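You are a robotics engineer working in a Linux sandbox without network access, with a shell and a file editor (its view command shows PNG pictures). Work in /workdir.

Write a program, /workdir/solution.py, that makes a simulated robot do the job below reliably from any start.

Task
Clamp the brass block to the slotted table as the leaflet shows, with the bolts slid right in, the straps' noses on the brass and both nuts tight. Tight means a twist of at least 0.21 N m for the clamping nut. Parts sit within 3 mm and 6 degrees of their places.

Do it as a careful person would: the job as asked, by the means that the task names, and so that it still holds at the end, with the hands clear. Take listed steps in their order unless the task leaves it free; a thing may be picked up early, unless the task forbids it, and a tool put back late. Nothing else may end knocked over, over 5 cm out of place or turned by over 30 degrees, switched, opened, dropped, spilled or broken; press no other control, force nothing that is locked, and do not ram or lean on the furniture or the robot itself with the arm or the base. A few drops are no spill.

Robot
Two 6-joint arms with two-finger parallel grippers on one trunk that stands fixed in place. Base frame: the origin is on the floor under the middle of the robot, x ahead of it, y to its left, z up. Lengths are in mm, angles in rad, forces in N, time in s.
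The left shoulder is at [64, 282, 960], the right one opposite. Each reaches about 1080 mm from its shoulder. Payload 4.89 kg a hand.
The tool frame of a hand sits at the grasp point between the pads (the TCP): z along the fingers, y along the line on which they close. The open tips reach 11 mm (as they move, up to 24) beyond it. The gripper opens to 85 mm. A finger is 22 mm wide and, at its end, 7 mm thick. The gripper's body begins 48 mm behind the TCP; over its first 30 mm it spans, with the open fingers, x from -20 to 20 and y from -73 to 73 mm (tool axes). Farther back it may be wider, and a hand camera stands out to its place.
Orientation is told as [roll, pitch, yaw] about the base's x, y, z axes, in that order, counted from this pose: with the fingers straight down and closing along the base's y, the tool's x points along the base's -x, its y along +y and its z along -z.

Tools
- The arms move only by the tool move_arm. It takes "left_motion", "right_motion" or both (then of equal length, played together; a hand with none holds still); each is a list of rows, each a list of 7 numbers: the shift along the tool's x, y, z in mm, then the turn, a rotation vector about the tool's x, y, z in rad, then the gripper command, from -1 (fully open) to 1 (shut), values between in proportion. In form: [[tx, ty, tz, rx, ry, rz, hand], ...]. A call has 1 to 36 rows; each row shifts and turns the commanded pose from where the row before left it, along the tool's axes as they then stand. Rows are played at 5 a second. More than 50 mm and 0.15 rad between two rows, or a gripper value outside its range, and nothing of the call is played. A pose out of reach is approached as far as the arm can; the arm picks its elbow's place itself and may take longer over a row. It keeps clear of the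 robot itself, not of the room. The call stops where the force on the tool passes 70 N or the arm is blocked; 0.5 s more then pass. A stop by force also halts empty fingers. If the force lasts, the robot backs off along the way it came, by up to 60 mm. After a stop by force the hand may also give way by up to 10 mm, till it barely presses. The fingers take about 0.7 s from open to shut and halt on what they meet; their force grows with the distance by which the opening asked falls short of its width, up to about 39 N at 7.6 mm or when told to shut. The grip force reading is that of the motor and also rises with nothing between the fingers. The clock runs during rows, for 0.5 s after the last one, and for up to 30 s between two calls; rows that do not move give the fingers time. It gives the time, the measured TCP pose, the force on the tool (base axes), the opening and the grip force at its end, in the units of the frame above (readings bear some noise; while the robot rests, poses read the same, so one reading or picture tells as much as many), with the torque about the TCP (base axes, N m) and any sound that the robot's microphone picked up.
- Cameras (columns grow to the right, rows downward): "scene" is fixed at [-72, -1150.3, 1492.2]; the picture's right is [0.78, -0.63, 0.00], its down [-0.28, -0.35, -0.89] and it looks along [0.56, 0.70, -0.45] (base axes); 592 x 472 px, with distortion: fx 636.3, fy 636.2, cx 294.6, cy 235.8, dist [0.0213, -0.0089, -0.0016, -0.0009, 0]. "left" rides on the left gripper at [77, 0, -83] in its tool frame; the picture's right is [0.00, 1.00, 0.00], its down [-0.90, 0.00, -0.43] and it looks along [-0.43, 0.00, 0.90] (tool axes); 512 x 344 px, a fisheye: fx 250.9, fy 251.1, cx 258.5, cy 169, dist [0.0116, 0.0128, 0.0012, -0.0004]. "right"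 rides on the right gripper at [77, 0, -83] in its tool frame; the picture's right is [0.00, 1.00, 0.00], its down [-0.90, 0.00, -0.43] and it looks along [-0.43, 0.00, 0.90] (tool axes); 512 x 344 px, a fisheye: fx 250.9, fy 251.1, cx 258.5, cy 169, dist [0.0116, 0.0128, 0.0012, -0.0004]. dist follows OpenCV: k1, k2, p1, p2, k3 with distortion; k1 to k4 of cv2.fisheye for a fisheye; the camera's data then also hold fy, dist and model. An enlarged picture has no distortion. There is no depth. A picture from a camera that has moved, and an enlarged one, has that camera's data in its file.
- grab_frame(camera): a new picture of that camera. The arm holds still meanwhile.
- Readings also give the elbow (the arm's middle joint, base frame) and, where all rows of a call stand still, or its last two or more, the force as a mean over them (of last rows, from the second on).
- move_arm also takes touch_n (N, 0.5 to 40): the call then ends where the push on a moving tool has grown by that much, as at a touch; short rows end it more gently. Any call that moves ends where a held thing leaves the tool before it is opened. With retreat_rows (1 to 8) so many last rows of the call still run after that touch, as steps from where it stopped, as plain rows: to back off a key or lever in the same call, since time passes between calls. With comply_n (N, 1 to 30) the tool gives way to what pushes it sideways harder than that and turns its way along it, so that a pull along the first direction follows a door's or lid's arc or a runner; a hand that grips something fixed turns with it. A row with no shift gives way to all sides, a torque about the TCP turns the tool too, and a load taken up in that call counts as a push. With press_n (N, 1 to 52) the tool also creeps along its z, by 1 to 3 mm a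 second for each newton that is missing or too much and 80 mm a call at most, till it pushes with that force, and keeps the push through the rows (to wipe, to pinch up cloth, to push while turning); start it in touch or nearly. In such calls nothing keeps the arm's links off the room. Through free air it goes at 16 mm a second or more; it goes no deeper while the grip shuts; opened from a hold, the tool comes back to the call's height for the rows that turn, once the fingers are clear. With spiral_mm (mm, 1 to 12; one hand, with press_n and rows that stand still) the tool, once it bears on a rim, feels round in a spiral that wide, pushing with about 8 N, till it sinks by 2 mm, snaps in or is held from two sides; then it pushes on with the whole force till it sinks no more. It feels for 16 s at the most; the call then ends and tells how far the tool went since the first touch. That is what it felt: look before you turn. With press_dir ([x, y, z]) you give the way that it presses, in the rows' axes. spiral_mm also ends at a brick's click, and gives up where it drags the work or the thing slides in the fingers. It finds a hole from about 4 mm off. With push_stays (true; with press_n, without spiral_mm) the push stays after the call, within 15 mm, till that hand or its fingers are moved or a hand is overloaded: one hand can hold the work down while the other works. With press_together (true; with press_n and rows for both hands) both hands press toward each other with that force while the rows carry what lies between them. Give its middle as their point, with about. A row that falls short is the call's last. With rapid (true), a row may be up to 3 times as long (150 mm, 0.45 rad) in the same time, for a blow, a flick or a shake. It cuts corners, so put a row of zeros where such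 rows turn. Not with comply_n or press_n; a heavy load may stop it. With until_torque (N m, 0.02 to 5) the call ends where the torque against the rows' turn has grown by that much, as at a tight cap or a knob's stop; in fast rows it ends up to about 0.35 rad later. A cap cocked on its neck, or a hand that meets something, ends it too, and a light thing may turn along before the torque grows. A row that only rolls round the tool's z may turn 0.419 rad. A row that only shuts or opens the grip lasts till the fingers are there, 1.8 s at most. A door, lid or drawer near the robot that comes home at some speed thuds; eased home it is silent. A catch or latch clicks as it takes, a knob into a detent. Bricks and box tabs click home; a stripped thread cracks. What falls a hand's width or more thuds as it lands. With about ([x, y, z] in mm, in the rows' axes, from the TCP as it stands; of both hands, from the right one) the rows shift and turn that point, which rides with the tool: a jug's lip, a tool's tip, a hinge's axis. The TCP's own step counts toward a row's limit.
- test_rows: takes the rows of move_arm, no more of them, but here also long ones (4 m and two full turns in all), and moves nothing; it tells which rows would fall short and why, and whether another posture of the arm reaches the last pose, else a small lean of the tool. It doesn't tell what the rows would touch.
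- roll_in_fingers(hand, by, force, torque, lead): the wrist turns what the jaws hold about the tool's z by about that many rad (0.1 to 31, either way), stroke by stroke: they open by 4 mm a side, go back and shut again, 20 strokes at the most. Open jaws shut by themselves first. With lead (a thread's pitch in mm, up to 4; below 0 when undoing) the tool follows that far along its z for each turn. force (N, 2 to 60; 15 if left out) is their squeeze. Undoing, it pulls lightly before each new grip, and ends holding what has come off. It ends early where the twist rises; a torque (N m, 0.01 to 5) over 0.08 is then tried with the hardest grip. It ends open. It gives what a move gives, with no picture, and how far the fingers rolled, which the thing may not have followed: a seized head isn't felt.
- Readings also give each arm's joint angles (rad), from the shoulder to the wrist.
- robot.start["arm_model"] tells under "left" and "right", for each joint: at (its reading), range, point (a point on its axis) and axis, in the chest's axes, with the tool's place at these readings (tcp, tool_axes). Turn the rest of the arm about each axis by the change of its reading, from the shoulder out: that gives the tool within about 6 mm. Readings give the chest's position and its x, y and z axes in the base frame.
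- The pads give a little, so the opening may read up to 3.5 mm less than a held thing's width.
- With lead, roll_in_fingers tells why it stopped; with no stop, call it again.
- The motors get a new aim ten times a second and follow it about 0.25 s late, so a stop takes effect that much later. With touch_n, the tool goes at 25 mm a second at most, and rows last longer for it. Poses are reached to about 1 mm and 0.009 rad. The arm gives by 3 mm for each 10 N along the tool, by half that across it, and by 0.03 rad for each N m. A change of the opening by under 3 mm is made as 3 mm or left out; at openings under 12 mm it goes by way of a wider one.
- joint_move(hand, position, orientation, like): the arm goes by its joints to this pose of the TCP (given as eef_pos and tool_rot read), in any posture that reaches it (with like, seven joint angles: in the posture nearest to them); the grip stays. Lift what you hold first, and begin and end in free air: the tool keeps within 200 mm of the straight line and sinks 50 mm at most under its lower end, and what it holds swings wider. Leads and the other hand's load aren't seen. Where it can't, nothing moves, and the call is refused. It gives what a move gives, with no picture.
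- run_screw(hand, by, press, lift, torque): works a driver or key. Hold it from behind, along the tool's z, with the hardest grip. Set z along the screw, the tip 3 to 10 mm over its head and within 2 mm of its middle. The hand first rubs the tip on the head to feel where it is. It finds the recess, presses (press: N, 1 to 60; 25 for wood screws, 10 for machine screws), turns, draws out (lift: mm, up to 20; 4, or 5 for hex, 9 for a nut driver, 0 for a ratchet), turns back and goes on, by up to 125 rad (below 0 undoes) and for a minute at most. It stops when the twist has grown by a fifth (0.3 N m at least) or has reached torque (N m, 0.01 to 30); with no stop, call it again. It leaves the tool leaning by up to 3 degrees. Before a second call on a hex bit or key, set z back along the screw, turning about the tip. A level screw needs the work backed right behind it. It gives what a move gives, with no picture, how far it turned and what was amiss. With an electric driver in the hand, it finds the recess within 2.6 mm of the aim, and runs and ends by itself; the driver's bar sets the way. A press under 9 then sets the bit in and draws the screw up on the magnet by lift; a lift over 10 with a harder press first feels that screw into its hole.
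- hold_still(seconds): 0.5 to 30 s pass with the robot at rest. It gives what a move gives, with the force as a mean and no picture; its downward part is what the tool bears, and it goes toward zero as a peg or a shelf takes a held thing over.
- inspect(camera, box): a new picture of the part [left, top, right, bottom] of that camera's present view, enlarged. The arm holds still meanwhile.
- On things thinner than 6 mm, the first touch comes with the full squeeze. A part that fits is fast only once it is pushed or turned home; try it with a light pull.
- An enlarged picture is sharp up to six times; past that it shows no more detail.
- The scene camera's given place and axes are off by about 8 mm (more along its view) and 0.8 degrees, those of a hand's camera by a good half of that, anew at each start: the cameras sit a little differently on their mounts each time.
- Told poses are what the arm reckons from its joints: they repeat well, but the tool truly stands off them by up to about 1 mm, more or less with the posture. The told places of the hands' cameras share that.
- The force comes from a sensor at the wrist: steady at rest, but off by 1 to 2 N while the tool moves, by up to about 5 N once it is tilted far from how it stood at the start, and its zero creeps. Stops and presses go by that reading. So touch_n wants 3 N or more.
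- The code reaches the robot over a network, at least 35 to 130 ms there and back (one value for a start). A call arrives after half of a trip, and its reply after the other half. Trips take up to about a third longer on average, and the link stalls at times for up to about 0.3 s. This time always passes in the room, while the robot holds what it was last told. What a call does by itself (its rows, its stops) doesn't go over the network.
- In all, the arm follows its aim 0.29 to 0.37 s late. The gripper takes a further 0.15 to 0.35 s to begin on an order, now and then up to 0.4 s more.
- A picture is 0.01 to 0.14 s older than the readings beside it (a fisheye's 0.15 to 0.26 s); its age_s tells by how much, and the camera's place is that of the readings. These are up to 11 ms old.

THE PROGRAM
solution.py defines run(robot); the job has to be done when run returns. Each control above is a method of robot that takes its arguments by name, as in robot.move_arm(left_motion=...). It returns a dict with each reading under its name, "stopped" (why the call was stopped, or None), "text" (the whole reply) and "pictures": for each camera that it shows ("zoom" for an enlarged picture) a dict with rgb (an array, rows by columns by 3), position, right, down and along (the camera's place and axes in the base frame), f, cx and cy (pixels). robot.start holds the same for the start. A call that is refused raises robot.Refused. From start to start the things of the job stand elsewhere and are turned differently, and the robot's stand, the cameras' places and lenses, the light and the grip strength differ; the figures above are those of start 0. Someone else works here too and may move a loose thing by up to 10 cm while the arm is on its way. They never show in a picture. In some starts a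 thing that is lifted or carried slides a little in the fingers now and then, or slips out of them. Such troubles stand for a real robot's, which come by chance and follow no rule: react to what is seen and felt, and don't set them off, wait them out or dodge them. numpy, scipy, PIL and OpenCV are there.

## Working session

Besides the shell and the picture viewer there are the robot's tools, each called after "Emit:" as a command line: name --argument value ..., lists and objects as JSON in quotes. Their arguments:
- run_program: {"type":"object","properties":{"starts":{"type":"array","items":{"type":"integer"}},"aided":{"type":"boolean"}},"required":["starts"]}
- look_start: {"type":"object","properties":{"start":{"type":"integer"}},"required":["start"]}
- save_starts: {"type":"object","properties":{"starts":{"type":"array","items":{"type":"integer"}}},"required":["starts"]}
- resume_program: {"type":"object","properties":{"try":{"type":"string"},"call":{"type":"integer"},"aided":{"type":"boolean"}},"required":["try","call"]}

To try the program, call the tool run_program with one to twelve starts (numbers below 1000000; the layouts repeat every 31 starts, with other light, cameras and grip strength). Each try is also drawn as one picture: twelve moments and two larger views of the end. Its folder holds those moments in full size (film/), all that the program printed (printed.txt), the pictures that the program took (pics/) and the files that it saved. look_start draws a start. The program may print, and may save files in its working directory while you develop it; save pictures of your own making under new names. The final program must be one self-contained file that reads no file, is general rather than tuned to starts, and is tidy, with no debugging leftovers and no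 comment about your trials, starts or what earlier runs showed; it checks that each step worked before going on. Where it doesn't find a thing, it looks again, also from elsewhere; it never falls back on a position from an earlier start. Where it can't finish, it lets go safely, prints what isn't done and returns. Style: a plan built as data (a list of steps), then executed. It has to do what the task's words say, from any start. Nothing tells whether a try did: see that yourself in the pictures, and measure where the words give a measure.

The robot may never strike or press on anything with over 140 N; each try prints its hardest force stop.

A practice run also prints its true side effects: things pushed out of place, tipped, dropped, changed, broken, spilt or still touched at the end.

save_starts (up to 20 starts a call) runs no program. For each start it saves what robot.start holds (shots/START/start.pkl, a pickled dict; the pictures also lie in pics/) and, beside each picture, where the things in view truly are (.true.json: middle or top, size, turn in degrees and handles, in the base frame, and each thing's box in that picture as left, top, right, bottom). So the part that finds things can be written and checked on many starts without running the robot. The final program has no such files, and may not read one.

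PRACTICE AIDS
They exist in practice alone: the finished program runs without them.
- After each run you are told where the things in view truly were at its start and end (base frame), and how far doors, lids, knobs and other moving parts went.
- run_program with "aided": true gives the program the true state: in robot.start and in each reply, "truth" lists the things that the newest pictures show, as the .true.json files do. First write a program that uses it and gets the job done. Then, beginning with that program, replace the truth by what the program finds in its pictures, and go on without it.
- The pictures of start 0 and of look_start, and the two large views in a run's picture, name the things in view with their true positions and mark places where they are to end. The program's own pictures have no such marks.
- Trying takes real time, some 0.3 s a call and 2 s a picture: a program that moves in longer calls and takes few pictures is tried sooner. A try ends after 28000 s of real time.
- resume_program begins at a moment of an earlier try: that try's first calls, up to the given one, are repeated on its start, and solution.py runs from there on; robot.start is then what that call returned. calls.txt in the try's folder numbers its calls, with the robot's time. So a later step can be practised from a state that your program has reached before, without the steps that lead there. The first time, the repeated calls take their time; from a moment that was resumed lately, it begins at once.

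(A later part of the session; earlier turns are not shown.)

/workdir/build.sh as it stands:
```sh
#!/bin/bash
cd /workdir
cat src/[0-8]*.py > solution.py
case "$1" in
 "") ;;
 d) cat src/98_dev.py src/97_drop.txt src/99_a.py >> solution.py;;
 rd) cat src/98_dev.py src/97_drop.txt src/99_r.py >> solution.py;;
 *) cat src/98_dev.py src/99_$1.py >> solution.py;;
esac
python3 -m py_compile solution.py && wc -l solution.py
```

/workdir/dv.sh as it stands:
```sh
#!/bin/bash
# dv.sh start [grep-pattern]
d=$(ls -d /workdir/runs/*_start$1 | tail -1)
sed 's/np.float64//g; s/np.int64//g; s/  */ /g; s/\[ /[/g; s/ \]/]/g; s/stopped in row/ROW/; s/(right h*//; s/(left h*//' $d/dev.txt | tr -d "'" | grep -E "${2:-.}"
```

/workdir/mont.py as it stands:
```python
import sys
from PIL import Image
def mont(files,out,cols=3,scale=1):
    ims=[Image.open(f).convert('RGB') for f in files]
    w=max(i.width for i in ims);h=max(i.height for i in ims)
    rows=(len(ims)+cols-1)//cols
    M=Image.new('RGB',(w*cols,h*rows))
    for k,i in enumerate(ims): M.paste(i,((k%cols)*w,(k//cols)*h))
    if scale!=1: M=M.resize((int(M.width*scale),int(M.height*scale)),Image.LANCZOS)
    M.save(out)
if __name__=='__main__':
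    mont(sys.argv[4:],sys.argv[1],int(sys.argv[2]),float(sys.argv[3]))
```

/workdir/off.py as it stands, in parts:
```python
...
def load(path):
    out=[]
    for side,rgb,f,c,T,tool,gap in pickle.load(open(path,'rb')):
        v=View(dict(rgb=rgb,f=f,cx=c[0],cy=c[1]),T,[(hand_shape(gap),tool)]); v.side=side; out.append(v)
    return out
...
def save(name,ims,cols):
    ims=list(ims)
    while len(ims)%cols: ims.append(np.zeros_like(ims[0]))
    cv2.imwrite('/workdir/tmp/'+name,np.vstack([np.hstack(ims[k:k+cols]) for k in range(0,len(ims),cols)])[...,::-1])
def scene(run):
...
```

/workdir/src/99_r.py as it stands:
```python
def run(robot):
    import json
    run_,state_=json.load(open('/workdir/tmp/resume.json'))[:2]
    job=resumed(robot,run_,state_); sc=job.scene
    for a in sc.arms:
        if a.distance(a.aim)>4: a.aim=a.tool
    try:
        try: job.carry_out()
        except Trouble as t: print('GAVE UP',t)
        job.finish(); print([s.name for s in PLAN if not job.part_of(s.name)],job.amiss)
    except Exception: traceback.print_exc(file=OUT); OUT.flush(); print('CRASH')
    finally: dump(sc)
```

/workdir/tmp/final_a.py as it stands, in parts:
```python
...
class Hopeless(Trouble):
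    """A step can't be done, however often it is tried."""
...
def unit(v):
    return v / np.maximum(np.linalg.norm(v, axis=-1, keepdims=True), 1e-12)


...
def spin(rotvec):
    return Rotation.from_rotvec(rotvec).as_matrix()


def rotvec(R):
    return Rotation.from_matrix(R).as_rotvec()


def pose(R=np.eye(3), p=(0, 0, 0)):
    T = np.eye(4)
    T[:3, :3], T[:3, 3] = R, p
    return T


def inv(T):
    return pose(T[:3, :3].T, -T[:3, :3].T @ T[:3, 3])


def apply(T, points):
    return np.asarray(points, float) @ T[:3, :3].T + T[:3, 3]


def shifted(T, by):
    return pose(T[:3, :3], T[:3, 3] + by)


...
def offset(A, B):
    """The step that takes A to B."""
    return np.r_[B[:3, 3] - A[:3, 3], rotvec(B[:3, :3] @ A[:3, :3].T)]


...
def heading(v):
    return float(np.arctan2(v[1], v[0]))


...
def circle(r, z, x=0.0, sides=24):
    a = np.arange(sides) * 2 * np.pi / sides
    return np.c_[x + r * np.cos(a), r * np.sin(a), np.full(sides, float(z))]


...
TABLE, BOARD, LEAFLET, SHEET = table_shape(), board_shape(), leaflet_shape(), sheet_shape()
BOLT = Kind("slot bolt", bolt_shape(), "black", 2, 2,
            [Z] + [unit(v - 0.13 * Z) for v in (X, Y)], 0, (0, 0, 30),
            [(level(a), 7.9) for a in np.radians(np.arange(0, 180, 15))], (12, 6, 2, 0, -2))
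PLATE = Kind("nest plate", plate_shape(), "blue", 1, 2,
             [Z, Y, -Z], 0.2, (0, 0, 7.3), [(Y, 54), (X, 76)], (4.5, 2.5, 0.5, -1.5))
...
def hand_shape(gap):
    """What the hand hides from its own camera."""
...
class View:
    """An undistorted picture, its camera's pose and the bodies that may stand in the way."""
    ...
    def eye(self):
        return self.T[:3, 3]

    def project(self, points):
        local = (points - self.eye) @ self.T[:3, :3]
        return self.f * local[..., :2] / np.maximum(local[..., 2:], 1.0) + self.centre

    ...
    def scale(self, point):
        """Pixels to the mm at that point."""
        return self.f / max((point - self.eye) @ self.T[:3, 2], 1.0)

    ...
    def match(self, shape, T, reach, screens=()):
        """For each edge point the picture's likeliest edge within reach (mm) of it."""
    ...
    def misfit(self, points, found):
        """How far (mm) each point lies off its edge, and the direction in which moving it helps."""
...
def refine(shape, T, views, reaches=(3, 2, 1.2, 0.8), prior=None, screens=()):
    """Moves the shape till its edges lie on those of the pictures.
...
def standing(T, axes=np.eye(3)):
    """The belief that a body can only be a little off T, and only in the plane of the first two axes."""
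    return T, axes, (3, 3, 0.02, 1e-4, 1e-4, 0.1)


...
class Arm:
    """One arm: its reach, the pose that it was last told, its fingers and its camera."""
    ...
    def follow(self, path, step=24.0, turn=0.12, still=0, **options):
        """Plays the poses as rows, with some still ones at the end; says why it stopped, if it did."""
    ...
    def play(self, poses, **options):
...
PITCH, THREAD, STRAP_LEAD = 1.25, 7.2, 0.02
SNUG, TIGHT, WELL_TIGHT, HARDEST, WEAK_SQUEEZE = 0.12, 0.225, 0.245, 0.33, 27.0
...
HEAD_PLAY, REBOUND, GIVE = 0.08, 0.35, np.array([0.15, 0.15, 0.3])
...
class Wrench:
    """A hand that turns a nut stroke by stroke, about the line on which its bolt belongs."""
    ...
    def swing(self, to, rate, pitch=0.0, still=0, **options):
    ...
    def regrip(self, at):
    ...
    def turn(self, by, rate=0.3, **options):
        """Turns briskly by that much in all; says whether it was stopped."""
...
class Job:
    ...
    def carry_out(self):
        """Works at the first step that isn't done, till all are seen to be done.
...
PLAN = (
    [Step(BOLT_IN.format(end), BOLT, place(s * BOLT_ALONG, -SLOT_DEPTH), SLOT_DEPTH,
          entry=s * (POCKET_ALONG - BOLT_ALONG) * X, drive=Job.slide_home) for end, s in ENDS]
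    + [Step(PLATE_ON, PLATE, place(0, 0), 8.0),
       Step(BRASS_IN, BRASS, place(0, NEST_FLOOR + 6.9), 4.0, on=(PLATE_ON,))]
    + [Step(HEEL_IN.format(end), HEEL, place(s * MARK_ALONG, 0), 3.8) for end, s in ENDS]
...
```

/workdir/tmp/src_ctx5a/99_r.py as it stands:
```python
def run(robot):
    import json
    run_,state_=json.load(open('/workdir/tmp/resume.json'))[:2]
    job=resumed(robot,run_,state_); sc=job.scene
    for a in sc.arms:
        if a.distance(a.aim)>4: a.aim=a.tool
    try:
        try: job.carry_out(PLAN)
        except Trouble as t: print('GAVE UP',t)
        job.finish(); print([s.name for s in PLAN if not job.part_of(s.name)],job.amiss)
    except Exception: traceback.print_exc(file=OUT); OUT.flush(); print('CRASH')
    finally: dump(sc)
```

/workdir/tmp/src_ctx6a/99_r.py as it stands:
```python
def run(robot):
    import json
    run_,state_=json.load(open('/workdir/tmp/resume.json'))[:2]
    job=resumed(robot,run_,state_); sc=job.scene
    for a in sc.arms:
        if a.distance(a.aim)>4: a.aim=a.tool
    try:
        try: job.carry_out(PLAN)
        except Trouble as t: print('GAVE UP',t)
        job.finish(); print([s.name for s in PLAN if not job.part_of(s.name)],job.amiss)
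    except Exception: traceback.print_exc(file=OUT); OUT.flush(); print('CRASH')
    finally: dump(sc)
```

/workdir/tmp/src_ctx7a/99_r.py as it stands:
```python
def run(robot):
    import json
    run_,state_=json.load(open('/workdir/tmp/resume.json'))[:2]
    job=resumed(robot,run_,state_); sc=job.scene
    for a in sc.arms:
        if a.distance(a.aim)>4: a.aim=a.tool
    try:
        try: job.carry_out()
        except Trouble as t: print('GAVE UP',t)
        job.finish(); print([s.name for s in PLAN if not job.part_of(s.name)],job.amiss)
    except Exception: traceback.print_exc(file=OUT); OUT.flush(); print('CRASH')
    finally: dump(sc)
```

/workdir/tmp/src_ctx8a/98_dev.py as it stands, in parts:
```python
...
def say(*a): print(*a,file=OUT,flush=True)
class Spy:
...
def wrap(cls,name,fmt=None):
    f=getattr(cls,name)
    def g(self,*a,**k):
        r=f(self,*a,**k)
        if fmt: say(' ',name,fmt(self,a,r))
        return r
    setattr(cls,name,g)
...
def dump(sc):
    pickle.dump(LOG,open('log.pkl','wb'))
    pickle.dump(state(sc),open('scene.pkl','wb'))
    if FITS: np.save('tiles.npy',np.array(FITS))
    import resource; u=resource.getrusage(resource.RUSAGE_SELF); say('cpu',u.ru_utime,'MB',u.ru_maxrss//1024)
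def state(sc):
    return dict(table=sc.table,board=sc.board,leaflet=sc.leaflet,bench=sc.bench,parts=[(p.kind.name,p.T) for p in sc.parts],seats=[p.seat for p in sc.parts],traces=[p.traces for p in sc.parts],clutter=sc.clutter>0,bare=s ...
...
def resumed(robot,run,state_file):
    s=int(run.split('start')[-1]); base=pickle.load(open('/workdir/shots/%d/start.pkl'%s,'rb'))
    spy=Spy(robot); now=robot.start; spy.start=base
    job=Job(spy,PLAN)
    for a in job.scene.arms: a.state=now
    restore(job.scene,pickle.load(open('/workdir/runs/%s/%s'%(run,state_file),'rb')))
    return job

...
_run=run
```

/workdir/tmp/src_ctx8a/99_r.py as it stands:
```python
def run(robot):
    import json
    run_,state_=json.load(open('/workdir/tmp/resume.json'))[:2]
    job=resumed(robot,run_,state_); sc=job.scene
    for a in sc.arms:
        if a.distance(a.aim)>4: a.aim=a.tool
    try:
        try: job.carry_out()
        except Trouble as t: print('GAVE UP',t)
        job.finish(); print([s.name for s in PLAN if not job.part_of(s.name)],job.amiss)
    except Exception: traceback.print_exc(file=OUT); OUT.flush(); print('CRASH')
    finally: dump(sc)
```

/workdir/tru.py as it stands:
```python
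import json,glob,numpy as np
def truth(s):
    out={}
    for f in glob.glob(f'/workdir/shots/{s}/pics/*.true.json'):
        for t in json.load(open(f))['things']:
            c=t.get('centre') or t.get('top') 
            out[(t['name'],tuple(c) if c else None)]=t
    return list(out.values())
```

View /workdir/runs/050_start26/film.png

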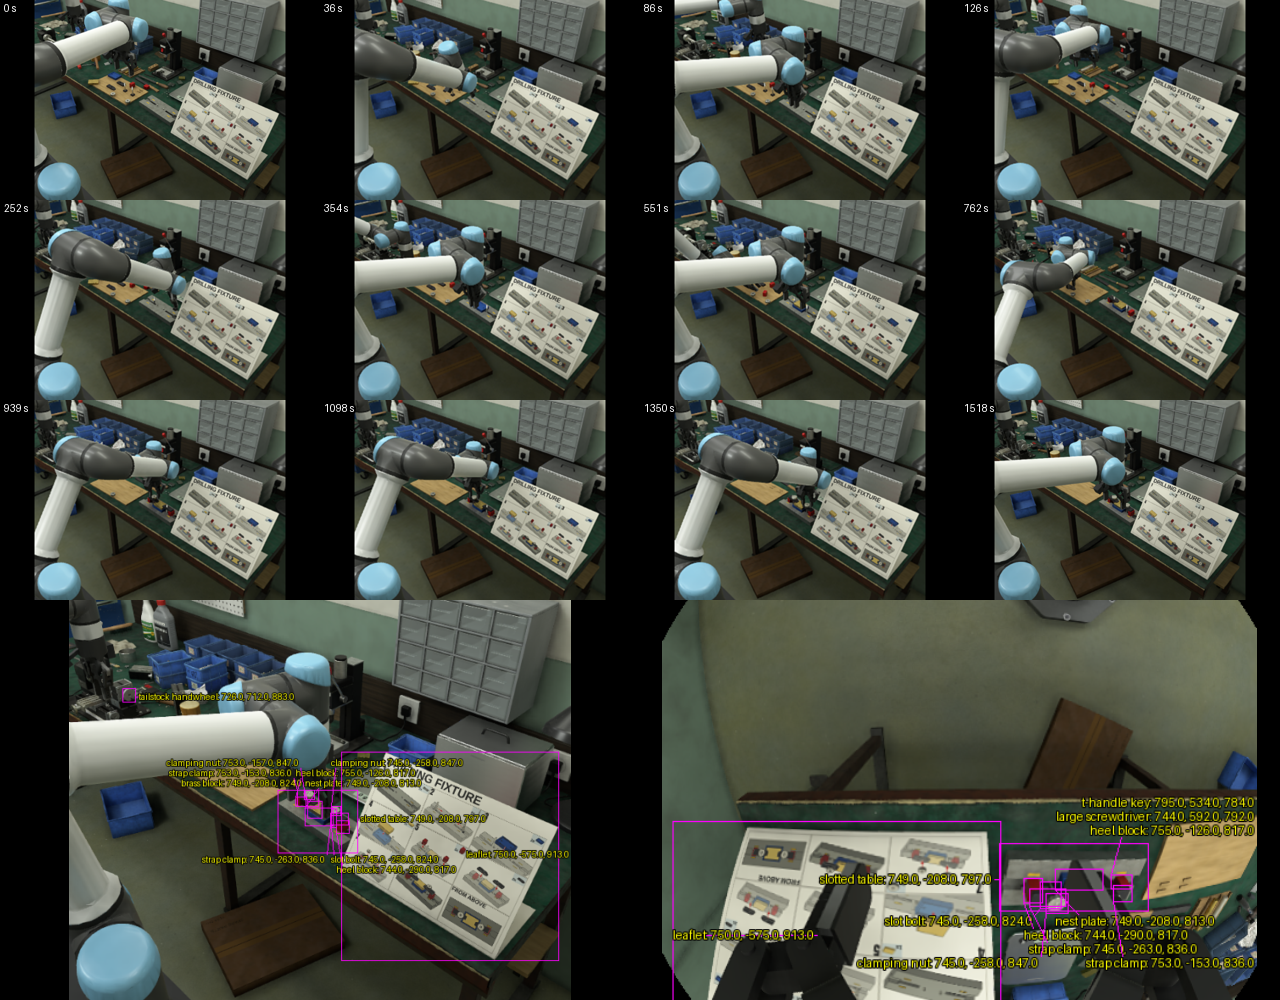

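```bash
cd /workdir; python3 mont.py tmp/m.png 3 0.8 runs/050_start26/pics/{864,867,870,874,877,880}_zoom.png; cat runs/050_start26/pics/864_zoom.json | head -50; cat off.py; ls runs/050_start26/pics | wc -l
```

```text
{"position": [694.9, -76.7, 1045.8], "right": [0.7264, 0.6873, -0.0049], "down": [0.6373, -0.6708, 0.3792], "along": [0.2574, -0.2786, -0.9253], "f": 577.4, "cx": 257.1, "cy": 255.8, "age_s": 0.228}"""offline helpers"""
import pickle,sys,time,glob
import numpy as np,cv2
np.set_printoptions(precision=2,suppress=True,linewidth=200)
src=''.join(open(f).read() for f in sorted(glob.glob('/workdir/src/[0-8]*.py')))
open('/workdir/tmp/lib.py','w').write(src)
sys.path.insert(0,'/workdir/tmp')
from lib import *
from tru import truth
def load(path):
    out=[]
    for side,rgb,f,c,T,tool,gap in pickle.load(open(path,'rb')):
        v=View(dict(rgb=rgb,f=f,cx=c[0],cy=c[1]),T,[(hand_shape(gap),tool)]); v.side=side; out.append(v)
    return out
def draw(v,items,im=None):
    im=np.clip(v.rgb,0,255).astype(np.uint8).copy() if im is None else im
    for sh,T in items:
        _,px,_=v.outline(sh,T)
        for p in np.rint(px).astype(int): im[p[1],p[0]]=(0,255,255)
    return im
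def crop(v,sh,T,size=300,pad=1.25,items=None):
    c=v.project(apply(T,sh.middle)[None])[0]; r=sh.radius*v.scale(T[:3,3])*pad; k=size/(2*r)
    M=np.array([[k,0,size/2-k*c[0]],[0,k,size/2-k*c[1]]])
    im=cv2.warpAffine(np.clip(v.rgb,0,255).astype(np.uint8),M,(size,size),flags=cv2.INTER_CUBIC)
    for s2,T2 in (items or [(sh,T)]):
        _,px,_=v.outline(s2,T2)
        for p in np.rint(px*k+M[:,2]).astype(int):
            if 0<=p[0]<size and 0<=p[1]<size: im[p[1],p[0]]=(0,255,255)
    return im
def save(name,ims,cols):
    ims=list(ims)
    while len(ims)%cols: ims.append(np.zeros_like(ims[0]))
    cv2.imwrite('/workdir/tmp/'+name,np.vstack([np.hstack(ims[k:k+cols]) for k in range(0,len(ims),cols)])[...,::-1])
def scene(run):
    d=pickle.load(open(run+'/scene.pkl','rb')); sc=Scene.__new__(Scene)
    sc.table,sc.board,sc.leaflet,sc.bench=d['table'],d['board'],d['leaflet'],d['bench']
    sc.parts=[]
    for n,T in d['parts']:
        p=Part(next(k for k in KINDS if k.name==n)); p.T=T; sc.parts.append(p)
    sc.clutter=d['clutter']*np.float32(CLUTTER_HEIGHT); sc.bare=d['bare']
    class R: start=pickle.load(open('/workdir/shots/0/start.pkl','rb'))
    sc.arms=Arm(R,'right'),Arm(R,'left')
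    for a,m in zip(sc.arms,d['mounts']): a.mount=m
    return sc
def job_at(run,state):
    d=pickle.load(open('runs/%s/%s'%(run,state),'rb'))
    class R: start=pickle.load(open('/workdir/shots/0/start.pkl','rb'))
    job=Job(R,PLAN); sc=job.scene
    sc.table,sc.board,sc.leaflet,sc.bench=d['table'],d['board'],d['leaflet'],d['bench']
    for p,(n,T),seat in zip(sc.parts,d['parts'],d['seats']): p.T,p.seat=T,seat
    sc.clutter=d['clutter']*np.float32(CLUTTER_HEIGHT); sc.bare=d['bare']
    return job
def stable(shape):
    """(up direction, basin radius) of the hull's stable faces"""
    h=ConvexHull(shape.corners); out=[]
    P=np.array(list(itertools.product(*[np.linspace(a,b,25) for a,b in zip(shape.corners.min(0),shape.corners.max(0))])))
    com=P[shape.outside(P)<=0].mean(0)
    for e in np.unique(h.equations.round(3),axis=0):
        on=shape.corners[np.abs(shape.corners@e[:3]+e[3])<.05]; R=aligning(e[:3],Z)
        try: h2=ConvexHull((on@R.T)[:,:2])
        except Exception: continue
        m=-(h2.equations[:,:2]@(R@com)[:2]+h2.equations[:,2]).max(); ht=-(com@e[:3]+e[3])
        if m>0: out.append((-e[:3],np.degrees(np.arctan2(m,ht))))
    return out
def views_of(run,state,idx=None):
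    d=pickle.load(open('runs/%s/%s'%(run,state),'rb')); out=[]
    for n,(side,rgb,f,c,T,tool,gap) in enumerate(pickle.load(open('runs/%s/log.pkl'%run,'rb'))):
        if idx is None or n in idx:
            k=int(side=='left'); v=View(dict(rgb=rgb,f=f,cx=c[0],cy=c[1]),tool@d['mounts'][k],[(hand_shape(gap),tool)],d['gains'][k]); v.side=side; v.n=n; out.append(v)
    return out
202
```

View /workdir/tmp/m.png

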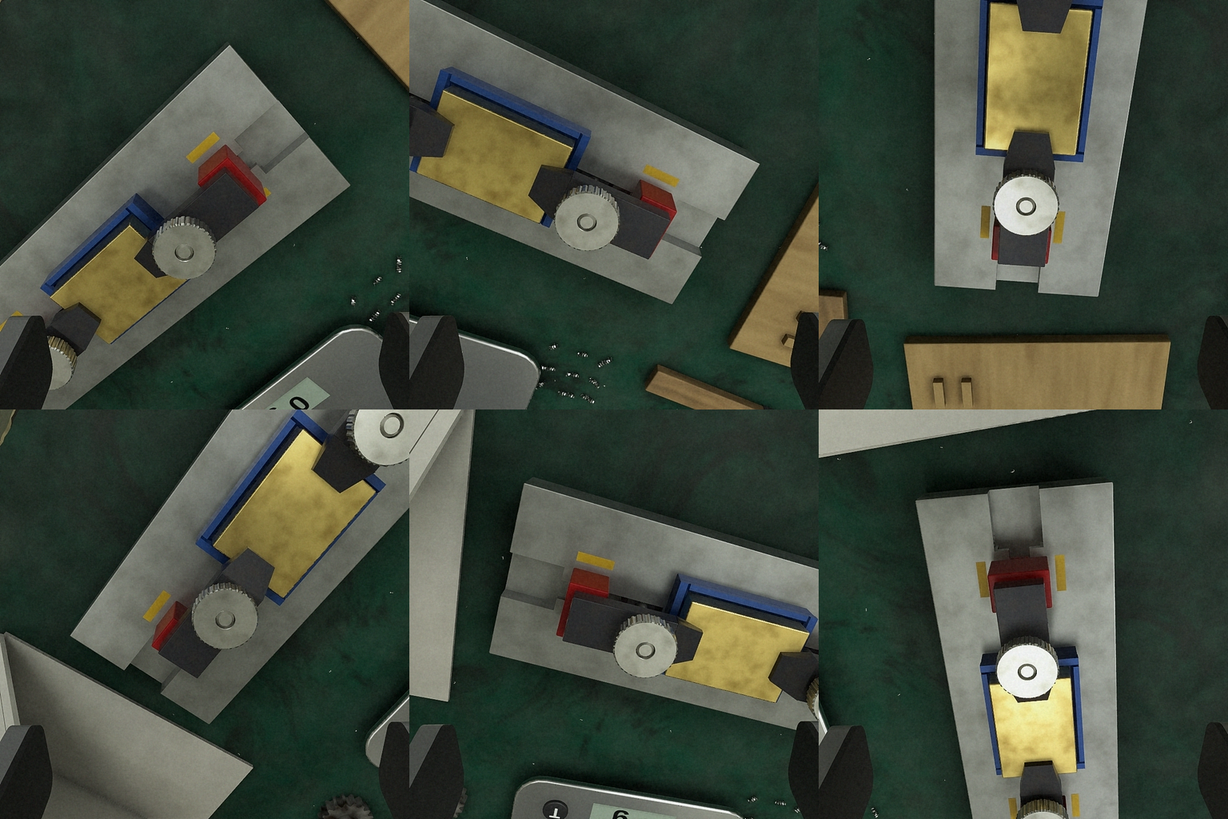

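```bash
cd /workdir; cat > t23.py <<'E'
from off import *
import json
def review_of(run,table_xy,yaw):
    fs=sorted(glob.glob('runs/%s/pics/*_zoom.png'%run),key=lambda f:int(f.split('/')[-1].split('_')[0]))[-6:]
    views=[]
    for f in fs:
        j=json.load(open(f[:-3]+'json')); j['rgb']=cv2.imread(f)[...,::-1]
        T=pose(spin(rotvec(np.array([j['right'],j['down'],j['along']]).T)),j['position'])
        class R: start=pickle.load(open('/workdir/shots/0/start.pkl','rb'))
        tool=T@inv(Arm(R,'right').mount)
        views.append(View(j,T,[(hand_shape(85),tool)]))
    table=pose(spin(Z*np.radians(yaw)),(*table_xy,806))
    parts=[(s,table@s.seat) for s in PLAN]
    scr=lambda but=None:[(s.kind.shape,T) for s,T in parts if s is not but]
    for v in views:
        f=refine(TABLE,table,[v],(12,8,5,3,2,1,.8),(table,np.eye(3),(8,8,8,.02,.02,.05)),scr()); v.T=table@inv(f.T)@v.T
    out=[]
    for s,T in parts:
        if s.kind is BOLT: continue
        f=refine(s.kind.shape,T,views,(3,2,1.2,.8),standing(T),[(TABLE,table)]+scr(s)); out.append('%s %.2f'%(s.kind.name[:3],f.score))
        if s.kind is PLATE:
            out[-1]+=' %s'%offset(T,f.T)[:2]
            ims=[]
            for v in views:
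                m=v.match(PLATE.shape,f.T,1.2,[(TABLE,table)]+scr(s)); miss,_=v.misfit(m.points,m); g=m.weights*np.exp(-(miss/(.3+.7/v.scale(T[:3,3])))**2)
                c=v.project(apply(T,PLATE.shape.middle)[None])[0]; k=2.0; M=np.array([[k,0,256-k*c[0]],[0,k,256-k*c[1]]])
                im=cv2.warpAffine(np.clip(v.rgb*1.5,0,255).astype(np.uint8),M,(512,512),flags=cv2.INTER_CUBIC)
                for p,w in zip(np.rint(v.project(m.points)*k+M[:,2]).astype(int),g): cv2.circle(im,tuple(map(int,p)),1,(int(255*(1-w)),int(255*w),0),-1)
                ims.append(im)
            save('t.png',ims,3)
    print(run,out)
if __name__=='__main__':
    for r,xy,y in (('050_start24',(797,-215),96),('050_start25',(881,-265),-87),('050_start27',(710,-295),-106),('050_start28',(833,-196),-88),('050_start29',(885,-264),-89),('050_start30',(787,-311),79),('050_start26',(749,-208),-94)): review_of(r,xy,y)
E
python3 t23.py; for d in runs/0{32,33,37,42,43}_*; do echo $d $(grep -h "^  review" $d/dev.txt | tail -8 | awk '{print $3}' | cut -d/ -f1| tr '\n' ' '); done
```

```text
050_start24 ['nes 0.90 [0.11 0.32]', 'bra 0.89', 'hee 0.76', 'hee 0.85', 'str 0.76', 'str 0.73', 'cla 0.76', 'cla 0.76']
050_start25 ['nes 0.83 [ 0.13 -0.11]', 'bra 0.81', 'hee 0.66', 'hee 0.79', 'str 0.63', 'str 0.75', 'cla 0.63', 'cla 0.77']
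050_start27 ['nes 0.84 [ 0.12 -0.05]', 'bra 0.87', 'hee 0.83', 'hee 0.79', 'str 0.76', 'str 0.69', 'cla 0.75', 'cla 0.69']
050_start28 ['nes 0.85 [0.04 0.15]', 'bra 0.85', 'hee 0.86', 'hee 0.78', 'str 0.76', 'str 0.76', 'cla 0.78', 'cla 0.74']
050_start29 ['nes 0.88 [-0.27  0.23]', 'bra 0.88', 'hee 0.85', 'hee 0.78', 'str 0.75', 'str 0.73', 'cla 0.77', 'cla 0.76']
050_start30 ['nes 0.87 [-0.3  -0.17]', 'bra 0.88', 'hee 0.79', 'hee 0.87', 'str 0.72', 'str 0.77', 'cla 0.72', 'cla 0.77']
050_start26 ['nes 0.86 [-0.15  0.28]', 'bra 0.86', 'hee 0.85', 'hee 0.83', 'str 0.76', 'str 0.73', 'cla 0.74', 'cla 0.73']
runs/032_start33 0.89 0.91 0.85 0.82 0.76 0.77 0.76 0.77
runs/032_start36 0.89 0.91 0.80 0.86 0.75 0.74 0.74 0.77
runs/032_start39 0.90 0.92 0.86 0.85 0.81 0.71 0.79 0.77
runs/032_start44 0.86 0.89 0.79 0.83 0.77 0.70 0.76 0.75
runs/032_start46 0.86 0.92 0.85 0.82 0.86 0.76 0.81 0.77
runs/032_start47 0.89 0.87 0.81 0.88 0.78 0.80 0.78 0.79
runs/033_start31 0.57 0.82 0.80 0.84 0.85 0.87 0.87 0.60
runs/033_start45 0.85 0.93 0.83 0.85 0.72 0.82 0.77 0.79
runs/033_start48 0.91 0.91 0.88 0.82 0.78 0.75 0.76 0.76
runs/033_start49 0.80 0.86 0.77 0.82 0.72 0.80 0.76 0.78
runs/033_start50 0.89 0.89 0.81 0.82 0.73 0.74 0.77 0.76
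runs/033_start67 0.86 0.88 0.78 0.88 0.77 0.76 0.79 0.79
runs/037_start51 0.90 0.92 0.87 0.80 0.80 0.79 0.78 0.78
runs/037_start52 0.90 0.88 0.82 0.77 0.76 0.74 0.77 0.79
runs/037_start53 0.85 0.91 0.82 0.88 0.75 0.81 0.77 0.78
runs/037_start54 0.87 0.92 0.85 0.76 0.76 0.71 0.78 0.74
runs/042_start68 0.89 0.89 0.78 0.81 0.78 0.72 0.79 0.77
runs/042_start69 0.82 0.90 0.80 0.85 0.75 0.76 0.78 0.77
runs/042_start70 0.85 0.93 0.85 0.81 0.79 0.69 0.76 0.76
runs/042_start71 0.80 0.88 0.77 0.83 0.71 0.73 0.78 0.75
runs/042_start73 0.90 0.92 0.86 0.76 0.75 0.76 0.77 0.75
runs/042_start74 0.88 0.91 0.80 0.82 0.72 0.73 0.76 0.73
runs/043_start75 0.82 0.91 0.74 0.83 0.70 0.77 0.75 0.77
runs/043_start76 0.87 0.91 0.75 0.81 0.65 0.75 0.77 0.77
runs/043_start77 0.88 0.90 0.81 0.82 0.71 0.80 0.77 0.77
runs/043_start78 0.84 0.88 0.82 0.79 0.78 0.76 0.78 0.78
runs/043_start79 0.89 0.90 0.79 0.84 0.78 0.79 0.76 0.77
runs/043_start80 0.80 0.89 0.83 0.78 0.76 0.72 0.78 0.79
```

View /workdir/tmp/t.png

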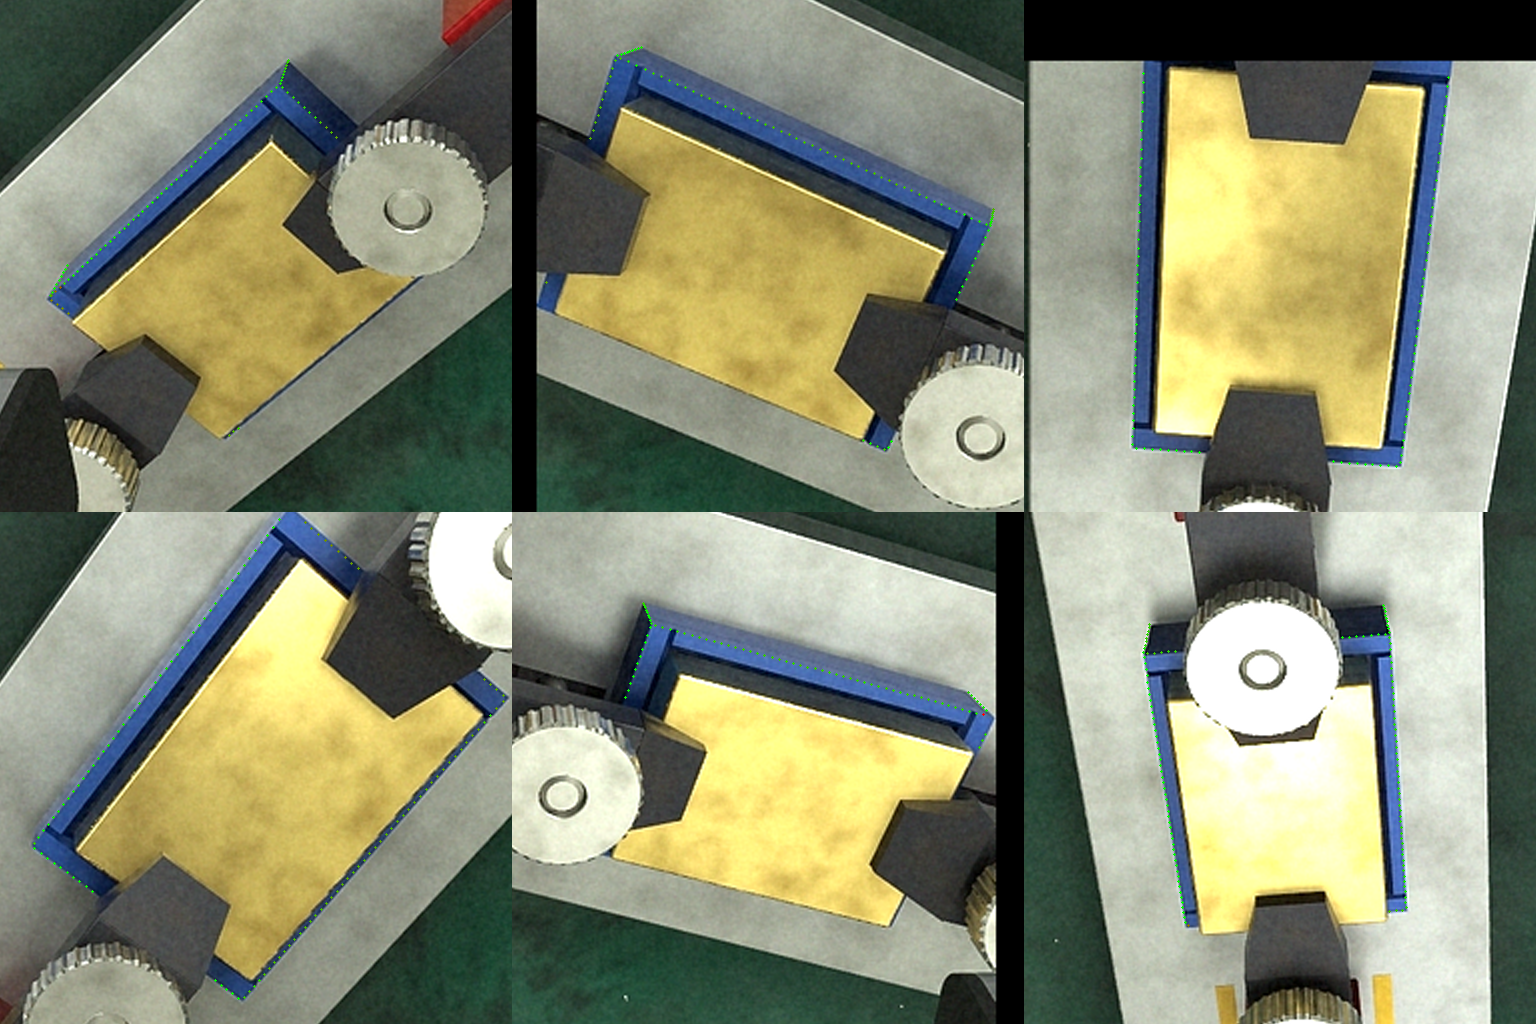

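```bash
cd /workdir; cat > src/99_w.py <<'E'
def run(robot):
    def tell(w,a,r):
        arm=w.arm; yaw=np.degrees(heading(JOB[0].scene.table[:3,0]))
        tr=robot.grab_frame(camera='right')['truth']; tr=tr['things'] if isinstance(tr,dict) else tr; out=[]
        for t in tr:
            c=t.get('centre') or t.get('top')
            if t['name'] in('slot bolt','strap clamp','clamping nut') and np.linalg.norm(np.array(c[:2])-w.line)<12:
                key=[k for k in t if 'turn' in k or 'yaw' in k][0]; out.append('%s %.1f'%(t['name'][:4],t[key] if 'nut' in t['name'] else (t[key]-yaw+90)%180-90))
        return '>> %s %s t %.0f'%(sorted(out),r,arm.state['time_s'])
    for n in('snug_up','turn','borne'): wrap(Wrench,n,tell)
    try: _run(Spy(robot))
    except Exception: traceback.print_exc(file=OUT); OUT.flush(); print('CRASH')
    finally: dump(JOB[0].scene)
E
./build.sh w
```

```text
2277 solution.py
```

Emit:
run_program --starts '[26]' --aided true

```text
start 26: the program ran to its end; ended at 1532 s after 843 calls; force stops 0; side effects: none; picture: runs/051_start26/film.png
truly, at the start (base frame, mm): slotted table middle [749.0, -208.0, 797.0], turned -94.0 degrees; nest plate middle [806.0, 258.0, 796.0], turned 93.0 degrees; brass block middle [664.0, 295.0, 796.0], turned 140.0 degrees; slot bolt middle [742.0, 79.0, 818.0], turned -89.0 degrees; heel block middle [802.0, 80.0, 805.0], turned -89.0 degrees; strap clamp middle [705.0, 167.0, 794.0], turned 91.0 degrees; slot bolt middle [743.0, 13.0, 818.0], turned -89.0 degrees; heel block middle [862.0, 17.0, 790.0], turned -176.0 degrees; strap clamp middle [775.0, 159.0, 794.0], turned -89.0 degrees; clamping nut middle [661.0, 97.0, 795.0], turned 137.0 degrees; clamping nut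 middle [674.0, -21.0, 795.0], turned 9.0 degrees; large screwdriver middle [744.0, 592.0, 792.0], turned -112.0 degrees; t-handle key middle [795.0, 534.0, 784.0], turned -35.0 degrees; clamp set board middle [741.0, 141.0, 787.0], turned -89.0 degrees; wooden mallet middle [840.0, 496.0, 811.0], turned -90.0 degrees; sheet offcut middle [896.0, 455.0, 781.0], turned -90.0 degrees
truly, at the end (base frame, mm): slotted table middle [749.0, -208.0, 797.0], turned -94.0 degrees; nest plate middle [749.0, -208.0, 813.0], turned 86.0 degrees; brass block middle [749.0, -208.0, 824.0], turned 86.0 degrees; slot bolt middle [753.0, -157.0, 824.0], turned -101.0 degrees; heel block middle [755.0, -125.0, 817.0], turned -94.0 degrees; strap clamp middle [752.0, -153.0, 836.0], turned 87.0 degrees; slot bolt middle [745.0, -258.0, 824.0], turned -95.0 degrees; heel block middle [743.0, -289.0, 817.0], turned -94.0 degrees; strap clamp middle [745.0, -262.0, 836.0], turned -92.0 degrees; clamping nut middle [753.0, -157.0, 847.0], turned 74.0 degrees; clamping nut middle [745.0, -258.0, 847.0], turned -154.0 degrees; leaflet middle [750.0, -575.0, 913.0], turned -90.0 degrees; large screwdriver middle [744.0, 592.0, 792.0], turned -112.0 degrees; tailstock handwheel middle [726.0, 712.0, 883.0], turned to -0.0 degrees (shut 0.0, open 360.0); small screwdriver middle [739.0, 656.0, 786.0], turned -128.0 degrees; t-handle key middle [795.0, 534.0, 784.0], turned -35.0 degrees
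truly, parts that move: tailstock handwheel turns from 0 (shut) to 360 (open) degrees: -0 at the start, -0 to -0 on the way, -0 at the end; feed handwheel turns from 0 (shut) to 360 (open) degrees: 0 at the start, 0 to 0 on the way, 0 at the end; drill lever turns from 0 (shut) to 72 (open) degrees: -0 at the start, -0 to -0 on the way, -0 at the end; drill switch turns from 0 (shut) to 24 (open) degrees: 0 at the start, 0 to 0 on the way, 0 at the end; digital scale tare button slides from 0 (shut) to 2 (open) mm: -0 at the start, -0 to -0 on the way, -0 at the end; table clamp screw turns from 0 (shut) to 360 (open) degrees: 0 at the start, 0 to 0 on the way, 0 at the end
The clamping nut bears a twist of 0.23 N m.
The clamping nut bears a twist of 0.25 N m.
Not done: set the nest plate on the pins.
```

```bash
cd /workdir; ./dv.sh 26 '(>>|==|!!| borne|swing..rapid|review|examine|feel|study nest|resting)' | cut -c1-170
```

```text
 feel_table 806.10 seen 805.79
== slide the first bolt in call 66 t 126.7
 resting v18 0.74/0.63 at [742.31 14. 789.1] moved [-0. -0.01 -0.] [0. 0. 0.03]
 examine v23 0.86/0.78 at [746.09 -256.9 794.4] moved [0.52 0.29 -0.] [-0. 0. -0.22]
== slide the second bolt in call 97 t 218.1
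 resting v24 0.77/0.68 at [741.05 79.93 789.1] moved [0.01 -0. -0.] [0. 0. -0.02]
 examine v29 0.81/0.65 at [752.27 -157.18 794.4] moved [0.26 -0.11 -0.] [0. 0. 1.25]
== set the nest plate on the pins call 128 t 278.5
 resting v30 0.76/0.64 at [806.09 257.62 789.1] moved [0.14 -0.03 0.] [-0. -0. -0.04]
 study nest v30 [0.81] 1s OK [806.1 257.6 796.2] [-0. -0. 1.] true [-0. 0. -0.]
 examine v37 0.79/0.61 at [748.3 -209.47 806.1] moved [-0.62 -2.05 0.01] [-0. -0. 0.13]
== lay the brass in the nest call 172 t 365.2
 resting v38 0.83/0.75 at [664.36 293.87 795.95] moved [0. 0.02 0.] [-0. 0. -0.03]
 examine v43 0.83/0.60 at [748.49 -209.36 823.7] moved [0.02 -0.36 0.] [-0. 0. -0.71]
== stand the first heel block at its marks call 202 t 423.5
 resting v44 0.80/0.67 at [850.34 17.99 789.98] moved [0.04 0.02 0.01] [-0. -0. 0.01]
== stand the first heel block at its marks call 235 t 504.8
 resting v50 0.78/0.65 at [657.49 -103.02 789.98] moved [0.07 0.06 0.01] [0. 0. -0.14]
== stand the first heel block at its marks call 267 t 573.2
 resting v56 0.89/0.81 at [708.08 40.58 792.85] moved [-0.01 -0.02 -0.] [0. -0. 0.]
 examine v61 0.93/0.89 at [742.77 -289.36 806.09] moved [-0.49 -0.35 0.] [0. -0. 0.1]
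== stand the second heel block at its marks call 297 t 627.3
 resting v62 0.77/0.67 at [801.09 81.42 794.11] moved [-0.02 0.18 0.01] [0. 0. 0.1]
 examine v67 0.89/0.79 at [754.12 -124.96 806.09] moved [0.18 0.34 0.] [-0. 0. 0.18]
== lay the first strap on call 327 t 678.6
 resting v68 0.60/0.41 at [774.24 164.65 789.1] moved [0.34 0.35 0.] [-0. -0. -0.55]
 examine v73 0.78/0.63 at [745.83 -256.23 830.79] moved [-0.18 -0.4 0.] [-0. 0. 0.34]
== lay the second strap on call 357 t 740.8
 resting v74 0.84/0.69 at [704.46 163.04 789.11] moved [0.12 0.07 0.01] [0. -0. -0.05]
 examine v79 0.79/0.60 at [751.67 -156.45 830.78] moved [-0.49 0.42 0.] [0. 0. 0.18]
== screw the first nut tight call 387 t 795.8
 resting v80 0.72/0.58 at [673.28 -20.44 789.1] moved [-0.14 0.09 0.] [-0. -0. 0.1]
 turn >> [clam -106.0, slot -6.2, stra 1.8] True t 1048
 turn >> [clam -3.0, slot -3.2, stra 1.8] False t 1062
 snug_up >> [clam -99.0, slot 0.8, stra 1.8] None t 1083
 swing {rapid: True} 3.00 0.16 [1. 0.4 -0.3] grip 20.6 30.0
 swing {rapid: True} 3.00 0.23 [1.1 -1. 0.3] grip 20.0 29.7
 swing {rapid: True} 3.00 0.26 [1.1 -1.1 2.2] grip 21.0 29.7
 turn >> [clam -153.0, slot -0.2, stra 1.8] False t 1126
 borne 0.23 grip 21
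 borne >> [clam -154.0, slot -1.2, stra 0.8] 0.23 t 1149
 examine v86 0.71/0.59 at [744.97 -257.29 840.68] moved [-1.33 -1.35 -0.] [0. 0. 3.51]
== screw the second nut tight call 608 t 1155.7
 resting v87 0.71/0.60 at [660.75 97.07 789.1] moved [-0.29 0.01 -0.] [-0. -0. 0.65]
 turn >> [clam 111.0, slot -6.1, stra 0.9] True t 1394
 turn >> [clam -144.0, slot 6.9, stra 0.9] False t 1407
 snug_up >> [clam 90.0, slot -6.1, stra 0.9] None t 1429
 swing {rapid: True} 3.00 0.06 [0.1 -0.9 0.] grip 20.7 29.7
 swing {rapid: True} 3.00 0.11 [1. -0.7 -0.8] grip 20.9 30.0
 swing {rapid: True} 3.00 0.13 [1.3 -0.7 -0.7] grip 21.2 30.0
 turn >> [clam 74.0, slot -6.1, stra 0.9] False t 1469
 borne 0.25 grip 21
 borne >> [clam 74.0, slot -6.1, stra 0.9] 0.25 t 1486
 examine v93 0.74/0.63 at [752.33 -156.04 840.68] moved [0.22 0.64 -0.] [-0. 0. -2.53]
 review v94 0.94/0.83 at [748.79 -207.32 806.08] moved [0.41 -0.75 -0.] [-0. 0. 0.06]
 review v95 0.94/0.86 at [748.45 -206.72 806.08] moved [0.07 -0.15 -0.] [-0. 0. 0.02]
 review v96 0.93/0.82 at [748.31 -206.99 806.08] moved [-0.07 -0.42 -0.] [-0. 0. 0.1]
 review v97 0.94/0.91 at [748.67 -206.82 806.07] moved [0.29 -0.25 -0.] [0. 0. 0.16]
 review v98 0.95/0.86 at [748.58 -206.86 806.08] moved [0.2 -0.29 -0.] [0. 0. 0.12]
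 review v99 0.93/0.84 at [748.2 -207.11 806.08] moved [-0.18 -0.54 -0.] [0. 0. 0.14]
 review v94 0.72/0.13 at [747.96 -210.34 806.09] moved [0.18 -1.71 0.] [0. -0. -0.17]
 review v94 0.91/0.85 at [748.19 -206.56 823.68] moved [-0.22 0.37 -0.] [0. 0. 0.18]
 review v94 0.87/0.73 at [742.29 -288.13 806.08] moved [0.03 0.59 -0.] [0. -0. 0.16]
 review v94 0.81/0.65 at [754.33 -124.21 806.08] moved [0.14 0.21 -0.] [-0. -0. -0.92]
 review v94 0.82/0.72 at [745.01 -256.55 830.78] moved [-0.27 0.11 0.] [0. -0. -0.13]
 review v94 0.74/0.64 at [751.65 -155.85 830.78] moved [0.06 0.42 0.] [-0. -0. -0.44]
 review v94 0.77/0.68 at [744.52 -256.95 840.68] moved [0.01 -0.19 0.] [0. 0. -0.01]
 review v94 0.78/0.66 at [751.95 -155.57 840.68] moved [-0.38 0.47 0.] [-0. 0. -0.11]
```

```bash
cd /workdir; ./dv.sh 26 | awk '/turn >>.*True/{f=1} /snug_up >>/{print; f=0} f' | cut -c1-190
```

```text
 turn >> [clam -106.0, slot -6.2, stra 1.8] True t 1048
 #538 r 1 miss [0. 0. 0.] [0 0 0] z 867.5 F [0.5 -0.2 0.3] gap 37.6
 #541 r 4 miss [0.4 -0.02 0.02] [1 3 1] z 867.5 F [0.6 0. 0.1] gap 37.6
 #542 r 3 miss [0.79 -0.03 0.14] [2 5 1] z 867.6 F [0.8 0.1 0.3] gap 37.6
 #543 r 3 miss [-0.31 -0.05 -0.14] [-4 3 1] z 867.2 F [0.2 0.2 -0.3] gap 37.6
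 #544 r 1 miss [-0.8 -0.92 0.12] [-8 -3 0] z 867.6 F [1.6 -2.8 0.4] gap 29.7
 swing {still: 2} 1.20 0.03 [2.6 -2.1 -0.3] grip 20.7 29.7
 turn >> [clam -3.0, slot -3.2, stra 1.8] False t 1062
 #547 r 1 miss [-1.2 0.28 -0.04] [-6 -8 -5] z 867.8 F [0.4 -0.1 -0.4] gap 37.0
 #549 r 2 miss [-0.9 0.18 0.06] [-6 -3 -1] z 867.9 F [0.4 -0.1 0.6] gap 37.0
 #550 r 4 miss [-1. 0.18 0.06] [-7 -4 -5] z 867.9 F [0.5 0.1 0.3] gap 37.0
 #551 r 3 miss [-0.71 0.17 0.12] [-1 -8 -2] z 867.9 F [0.8 -0.1 0.3] gap 37.0
 #552 r 3 miss [-0.31 0.25 0.18] [0 -6 2] z 867.9 F [0.8 -0.1 0.3] gap 37.0
 #553 r 1 miss [0.3 -0.32 0.16] [-1 3 -5] z 868.0 F [0.3 -2. 1.] gap 30.0
 #555 r 4 miss [0.39 0.01 0.01] [-1 3 -5] z 868.0 F [0.6 -2.1 0.6] gap 30.0
 #556 r 4 miss [0.22 -0.09 -0.08] [2 2 -5] z 868.0 F [2.7 1.1 0.2] gap 30.0
 swing {still: 2} -0.00 0.0 [1.1 0.7 -0.1] grip 20.7 30.0
 #558 r 4 miss [0.52 0.01 -0.08] [-3 5 2] z 868.1 F [0.4 -0.3 0.2] gap 30.0
 swing {still: 2} 0.08 0.01 [0.4 -0.3 0.2] grip 20.9 30.0
 #559 r 3 miss [0. 0. 0.] [0 0 0] z 870.0 F [0.6 -0.4 -11.8] gap 30.0
 #560 r 10 {until_torque: 0.15} ROW 9 miss [0. 0. 0.] [0 0 0] z 872.5 F [-0.4 -0.1 -1.2] gap 28.7
 swing {until_torque: 0.15} STOP 2.52 -0.13 [-0.4 -0.1 -1.2] grip 21.1 28.7
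 snug_up >> [clam -99.0, slot 0.8, stra 1.8] None t 1083
 turn >> [clam 111.0, slot -6.1, stra 0.9] True t 1394
 #749 r 1 miss [0. 0. 0.] [-1 -1 6] z 867.8 F [0.7 -0.5 -0.7] gap 37.0
 #751 r 2 miss [0. -0.2 0.3] [-1 1 6] z 868.1 F [1.2 -1.1 -0.3] gap 37.0
 #752 r 4 miss [-0.32 -0.41 0.3] [-1 -3 8] z 867.9 F [1.1 -1.3 -0.4] gap 37.0
 #753 r 3 miss [0.16 -0.32 -0.29] [3 1 7] z 867.0 F [1.1 -1.1 -0.1] gap 37.0
 #754 r 3 miss [-0.26 -0.74 0.01] [2 -1 6] z 867.9 F [1. -1.1 -0.3] gap 37.0
 #755 r 1 miss [-0.92 -0.11 0.5] [-2 -3 -1] z 868.1 F [1.8 -3. -0.1] gap 29.7
 swing {still: 2} 1.20 -0.04 [3. 0.5 -0.7] grip 20.4 29.0
 turn >> [clam -144.0, slot 6.9, stra 0.9] False t 1407
 #758 r 1 miss [-0.42 0.19 0.35] [1 -2 -3] z 868.3 F [0.5 -1.1 -0.8] gap 37.0
 #760 r 2 miss [-0.32 0.19 0.55] [-3 1 4] z 868.5 F [1.3 -1. -1.3] gap 37.0
 #761 r 4 miss [-0.32 0.19 0.55] [-3 1 -1] z 868.5 F [1.1 -1.2 -1.] gap 37.0
 #762 r 3 miss [-0.64 0.38 1.09] [-6 2 -2] z 868.5 F [1.1 -1.3 -1.3] gap 37.0
 #763 r 3 miss [-0.26 -0.34 0.54] [-4 -4 -3] z 867.4 F [0.5 -0.9 -0.7] gap 37.0
 #764 r 1 miss [0.38 -0.61 -0.35] [1 -6 -1] z 867.6 F [0.4 -0.2 -0.7] gap 30.0
 #766 r 4 miss [0.32 -0.69 -0.35] [1 -6 -1] z 867.6 F [0.5 -0.4 -0.2] gap 30.0
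 #767 r 4 miss [0.32 -0.86 -0.5] [1 -6 -1] z 867.6 F [0.7 -0.7 -0.5] gap 30.0
 swing {still: 2} -0.00 -0.02 [1. -1.4 -0.9] grip 20.6 30.0
 #769 r 4 miss [0.42 -0.06 -0.81] [1 -3 6] z 867.4 F [0.9 -1.1 -0.6] gap 30.0
 swing {still: 2} 0.08 0.01 [0.9 -1.1 -0.6] grip 20.8 30.0
 #770 r 3 miss [0. 0. 0.] [0 0 0] z 869.5 F [0.7 -0.4 -12.1] gap 29.7
 #771 r 10 {until_torque: 0.15} ROW 10 miss [0. 0. 0.] [0 0 0] z 871.8 F [1.1 -0.8 -1.1] gap 28.7
 swing {until_torque: 0.15} STOP 2.93 -0.15 [1.1 -0.8 -1.1] grip 20.8 28.7
 snug_up >> [clam 90.0, slot -6.1, stra 0.9] None t 1429
```

```bash
cd /workdir; cat > src/99_t.py <<'E'
import json
def run(robot):
    cfg=json.load(open('/workdir/tmp/resume.json')); run_,state_=cfg[:2]
    job=resumed(robot,run_,state_); sc=job.scene
    yaw=np.degrees(heading(sc.table[:3,0]))
    def tell(w):
        tr=robot.grab_frame(camera='right')['truth']; tr=tr['things'] if isinstance(tr,dict) else tr; out={}
        for t in tr:
            c=t.get('centre') or t.get('top')
            if t['name'] in('slot bolt','strap clamp','clamping nut') and np.linalg.norm(np.array(c[:2])-w.line)<12:
                key=[k for k in t if 'turn' in k or 'yaw' in k][0]; out[t['name'][:2]]=round(float(t[key] if 'nut' in t['name'] else (t[key]-yaw+90)%180-90))
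        return out
    def tighten(w):
        arm=w.arm; inward=unit(np.r_[sc.table[:2,3]-w.line,0])
        for rep in range(cfg[3]):
          for name,pull,push,rate,one in cfg[2]:
            w.turn(60.0,until_torque=SNUG)
            w.turn(-1.8,still=2)
            w.regrip(w.first+0.6)
            for _ in range(2): arm.follow([shifted(arm.aim,(arm.force-w.unloaded)*GIVE)],still=3)
            w.swing(w.first,0.15,PITCH,still=2)
            w.swing(w.first+HEAD_PLAY,0.05,PITCH,still=2); b=tell(w)
            by=pull*Z+push*inward; F=''
            if one:
                start=shifted(arm.aim,by); n=int((w.last-w.angle)/rate)
                path=[arm.aim,start,start]+[start@pose(spin(Z*rate*k),PITCH*rate*k/2/np.pi*Z) for k in range(1,n+1)]
                st=arm.play(path,until_torque=SNUG+.03); w.angle+=rotvec(start[:3,:3].T@arm.aim[:3,:3])[2]
            else:
                arm.follow([shifted(arm.aim,by)],still=2); F=arm.force
                st=w.swing(w.last,rate,PITCH,until_torque=SNUG+0.03)
            c=tell(w)
            say('>>',name,'nudged',b['sl'],'end',c['sl'],'strap',c['st'],'nut by',(b['cl']-c['cl'])%360,F,arm.force,'%.2f'%(w.angle-w.first),bool(st))
        raise Hopeless('x')
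    Wrench.tighten=tighten
    try: job.carry_out()
    except Exception: traceback.print_exc(file=OUT); OUT.flush()
    finally: dump(sc)
E
./build.sh t; echo '["051_start26","state608.pkl",[["V0",6,0,0.3,0],["V1",5,0,0.41,1],["V2",3,1.2,0.3,0],["V3",0,1.5,0.3,0],["V4",4,1.2,0.41,1]],5]' > tmp/resume.json; ls shots/26 2>&1 | head -2
```

```text
2301 solution.py
ls: cannot access 'shots/26': No such file or directory
```

Emit:
save_starts --starts '[26]'

```text
shots/26: start.pkl, pics/000_scene.true.json, pics/000_right.true.json, pics/000_left.true.json
```

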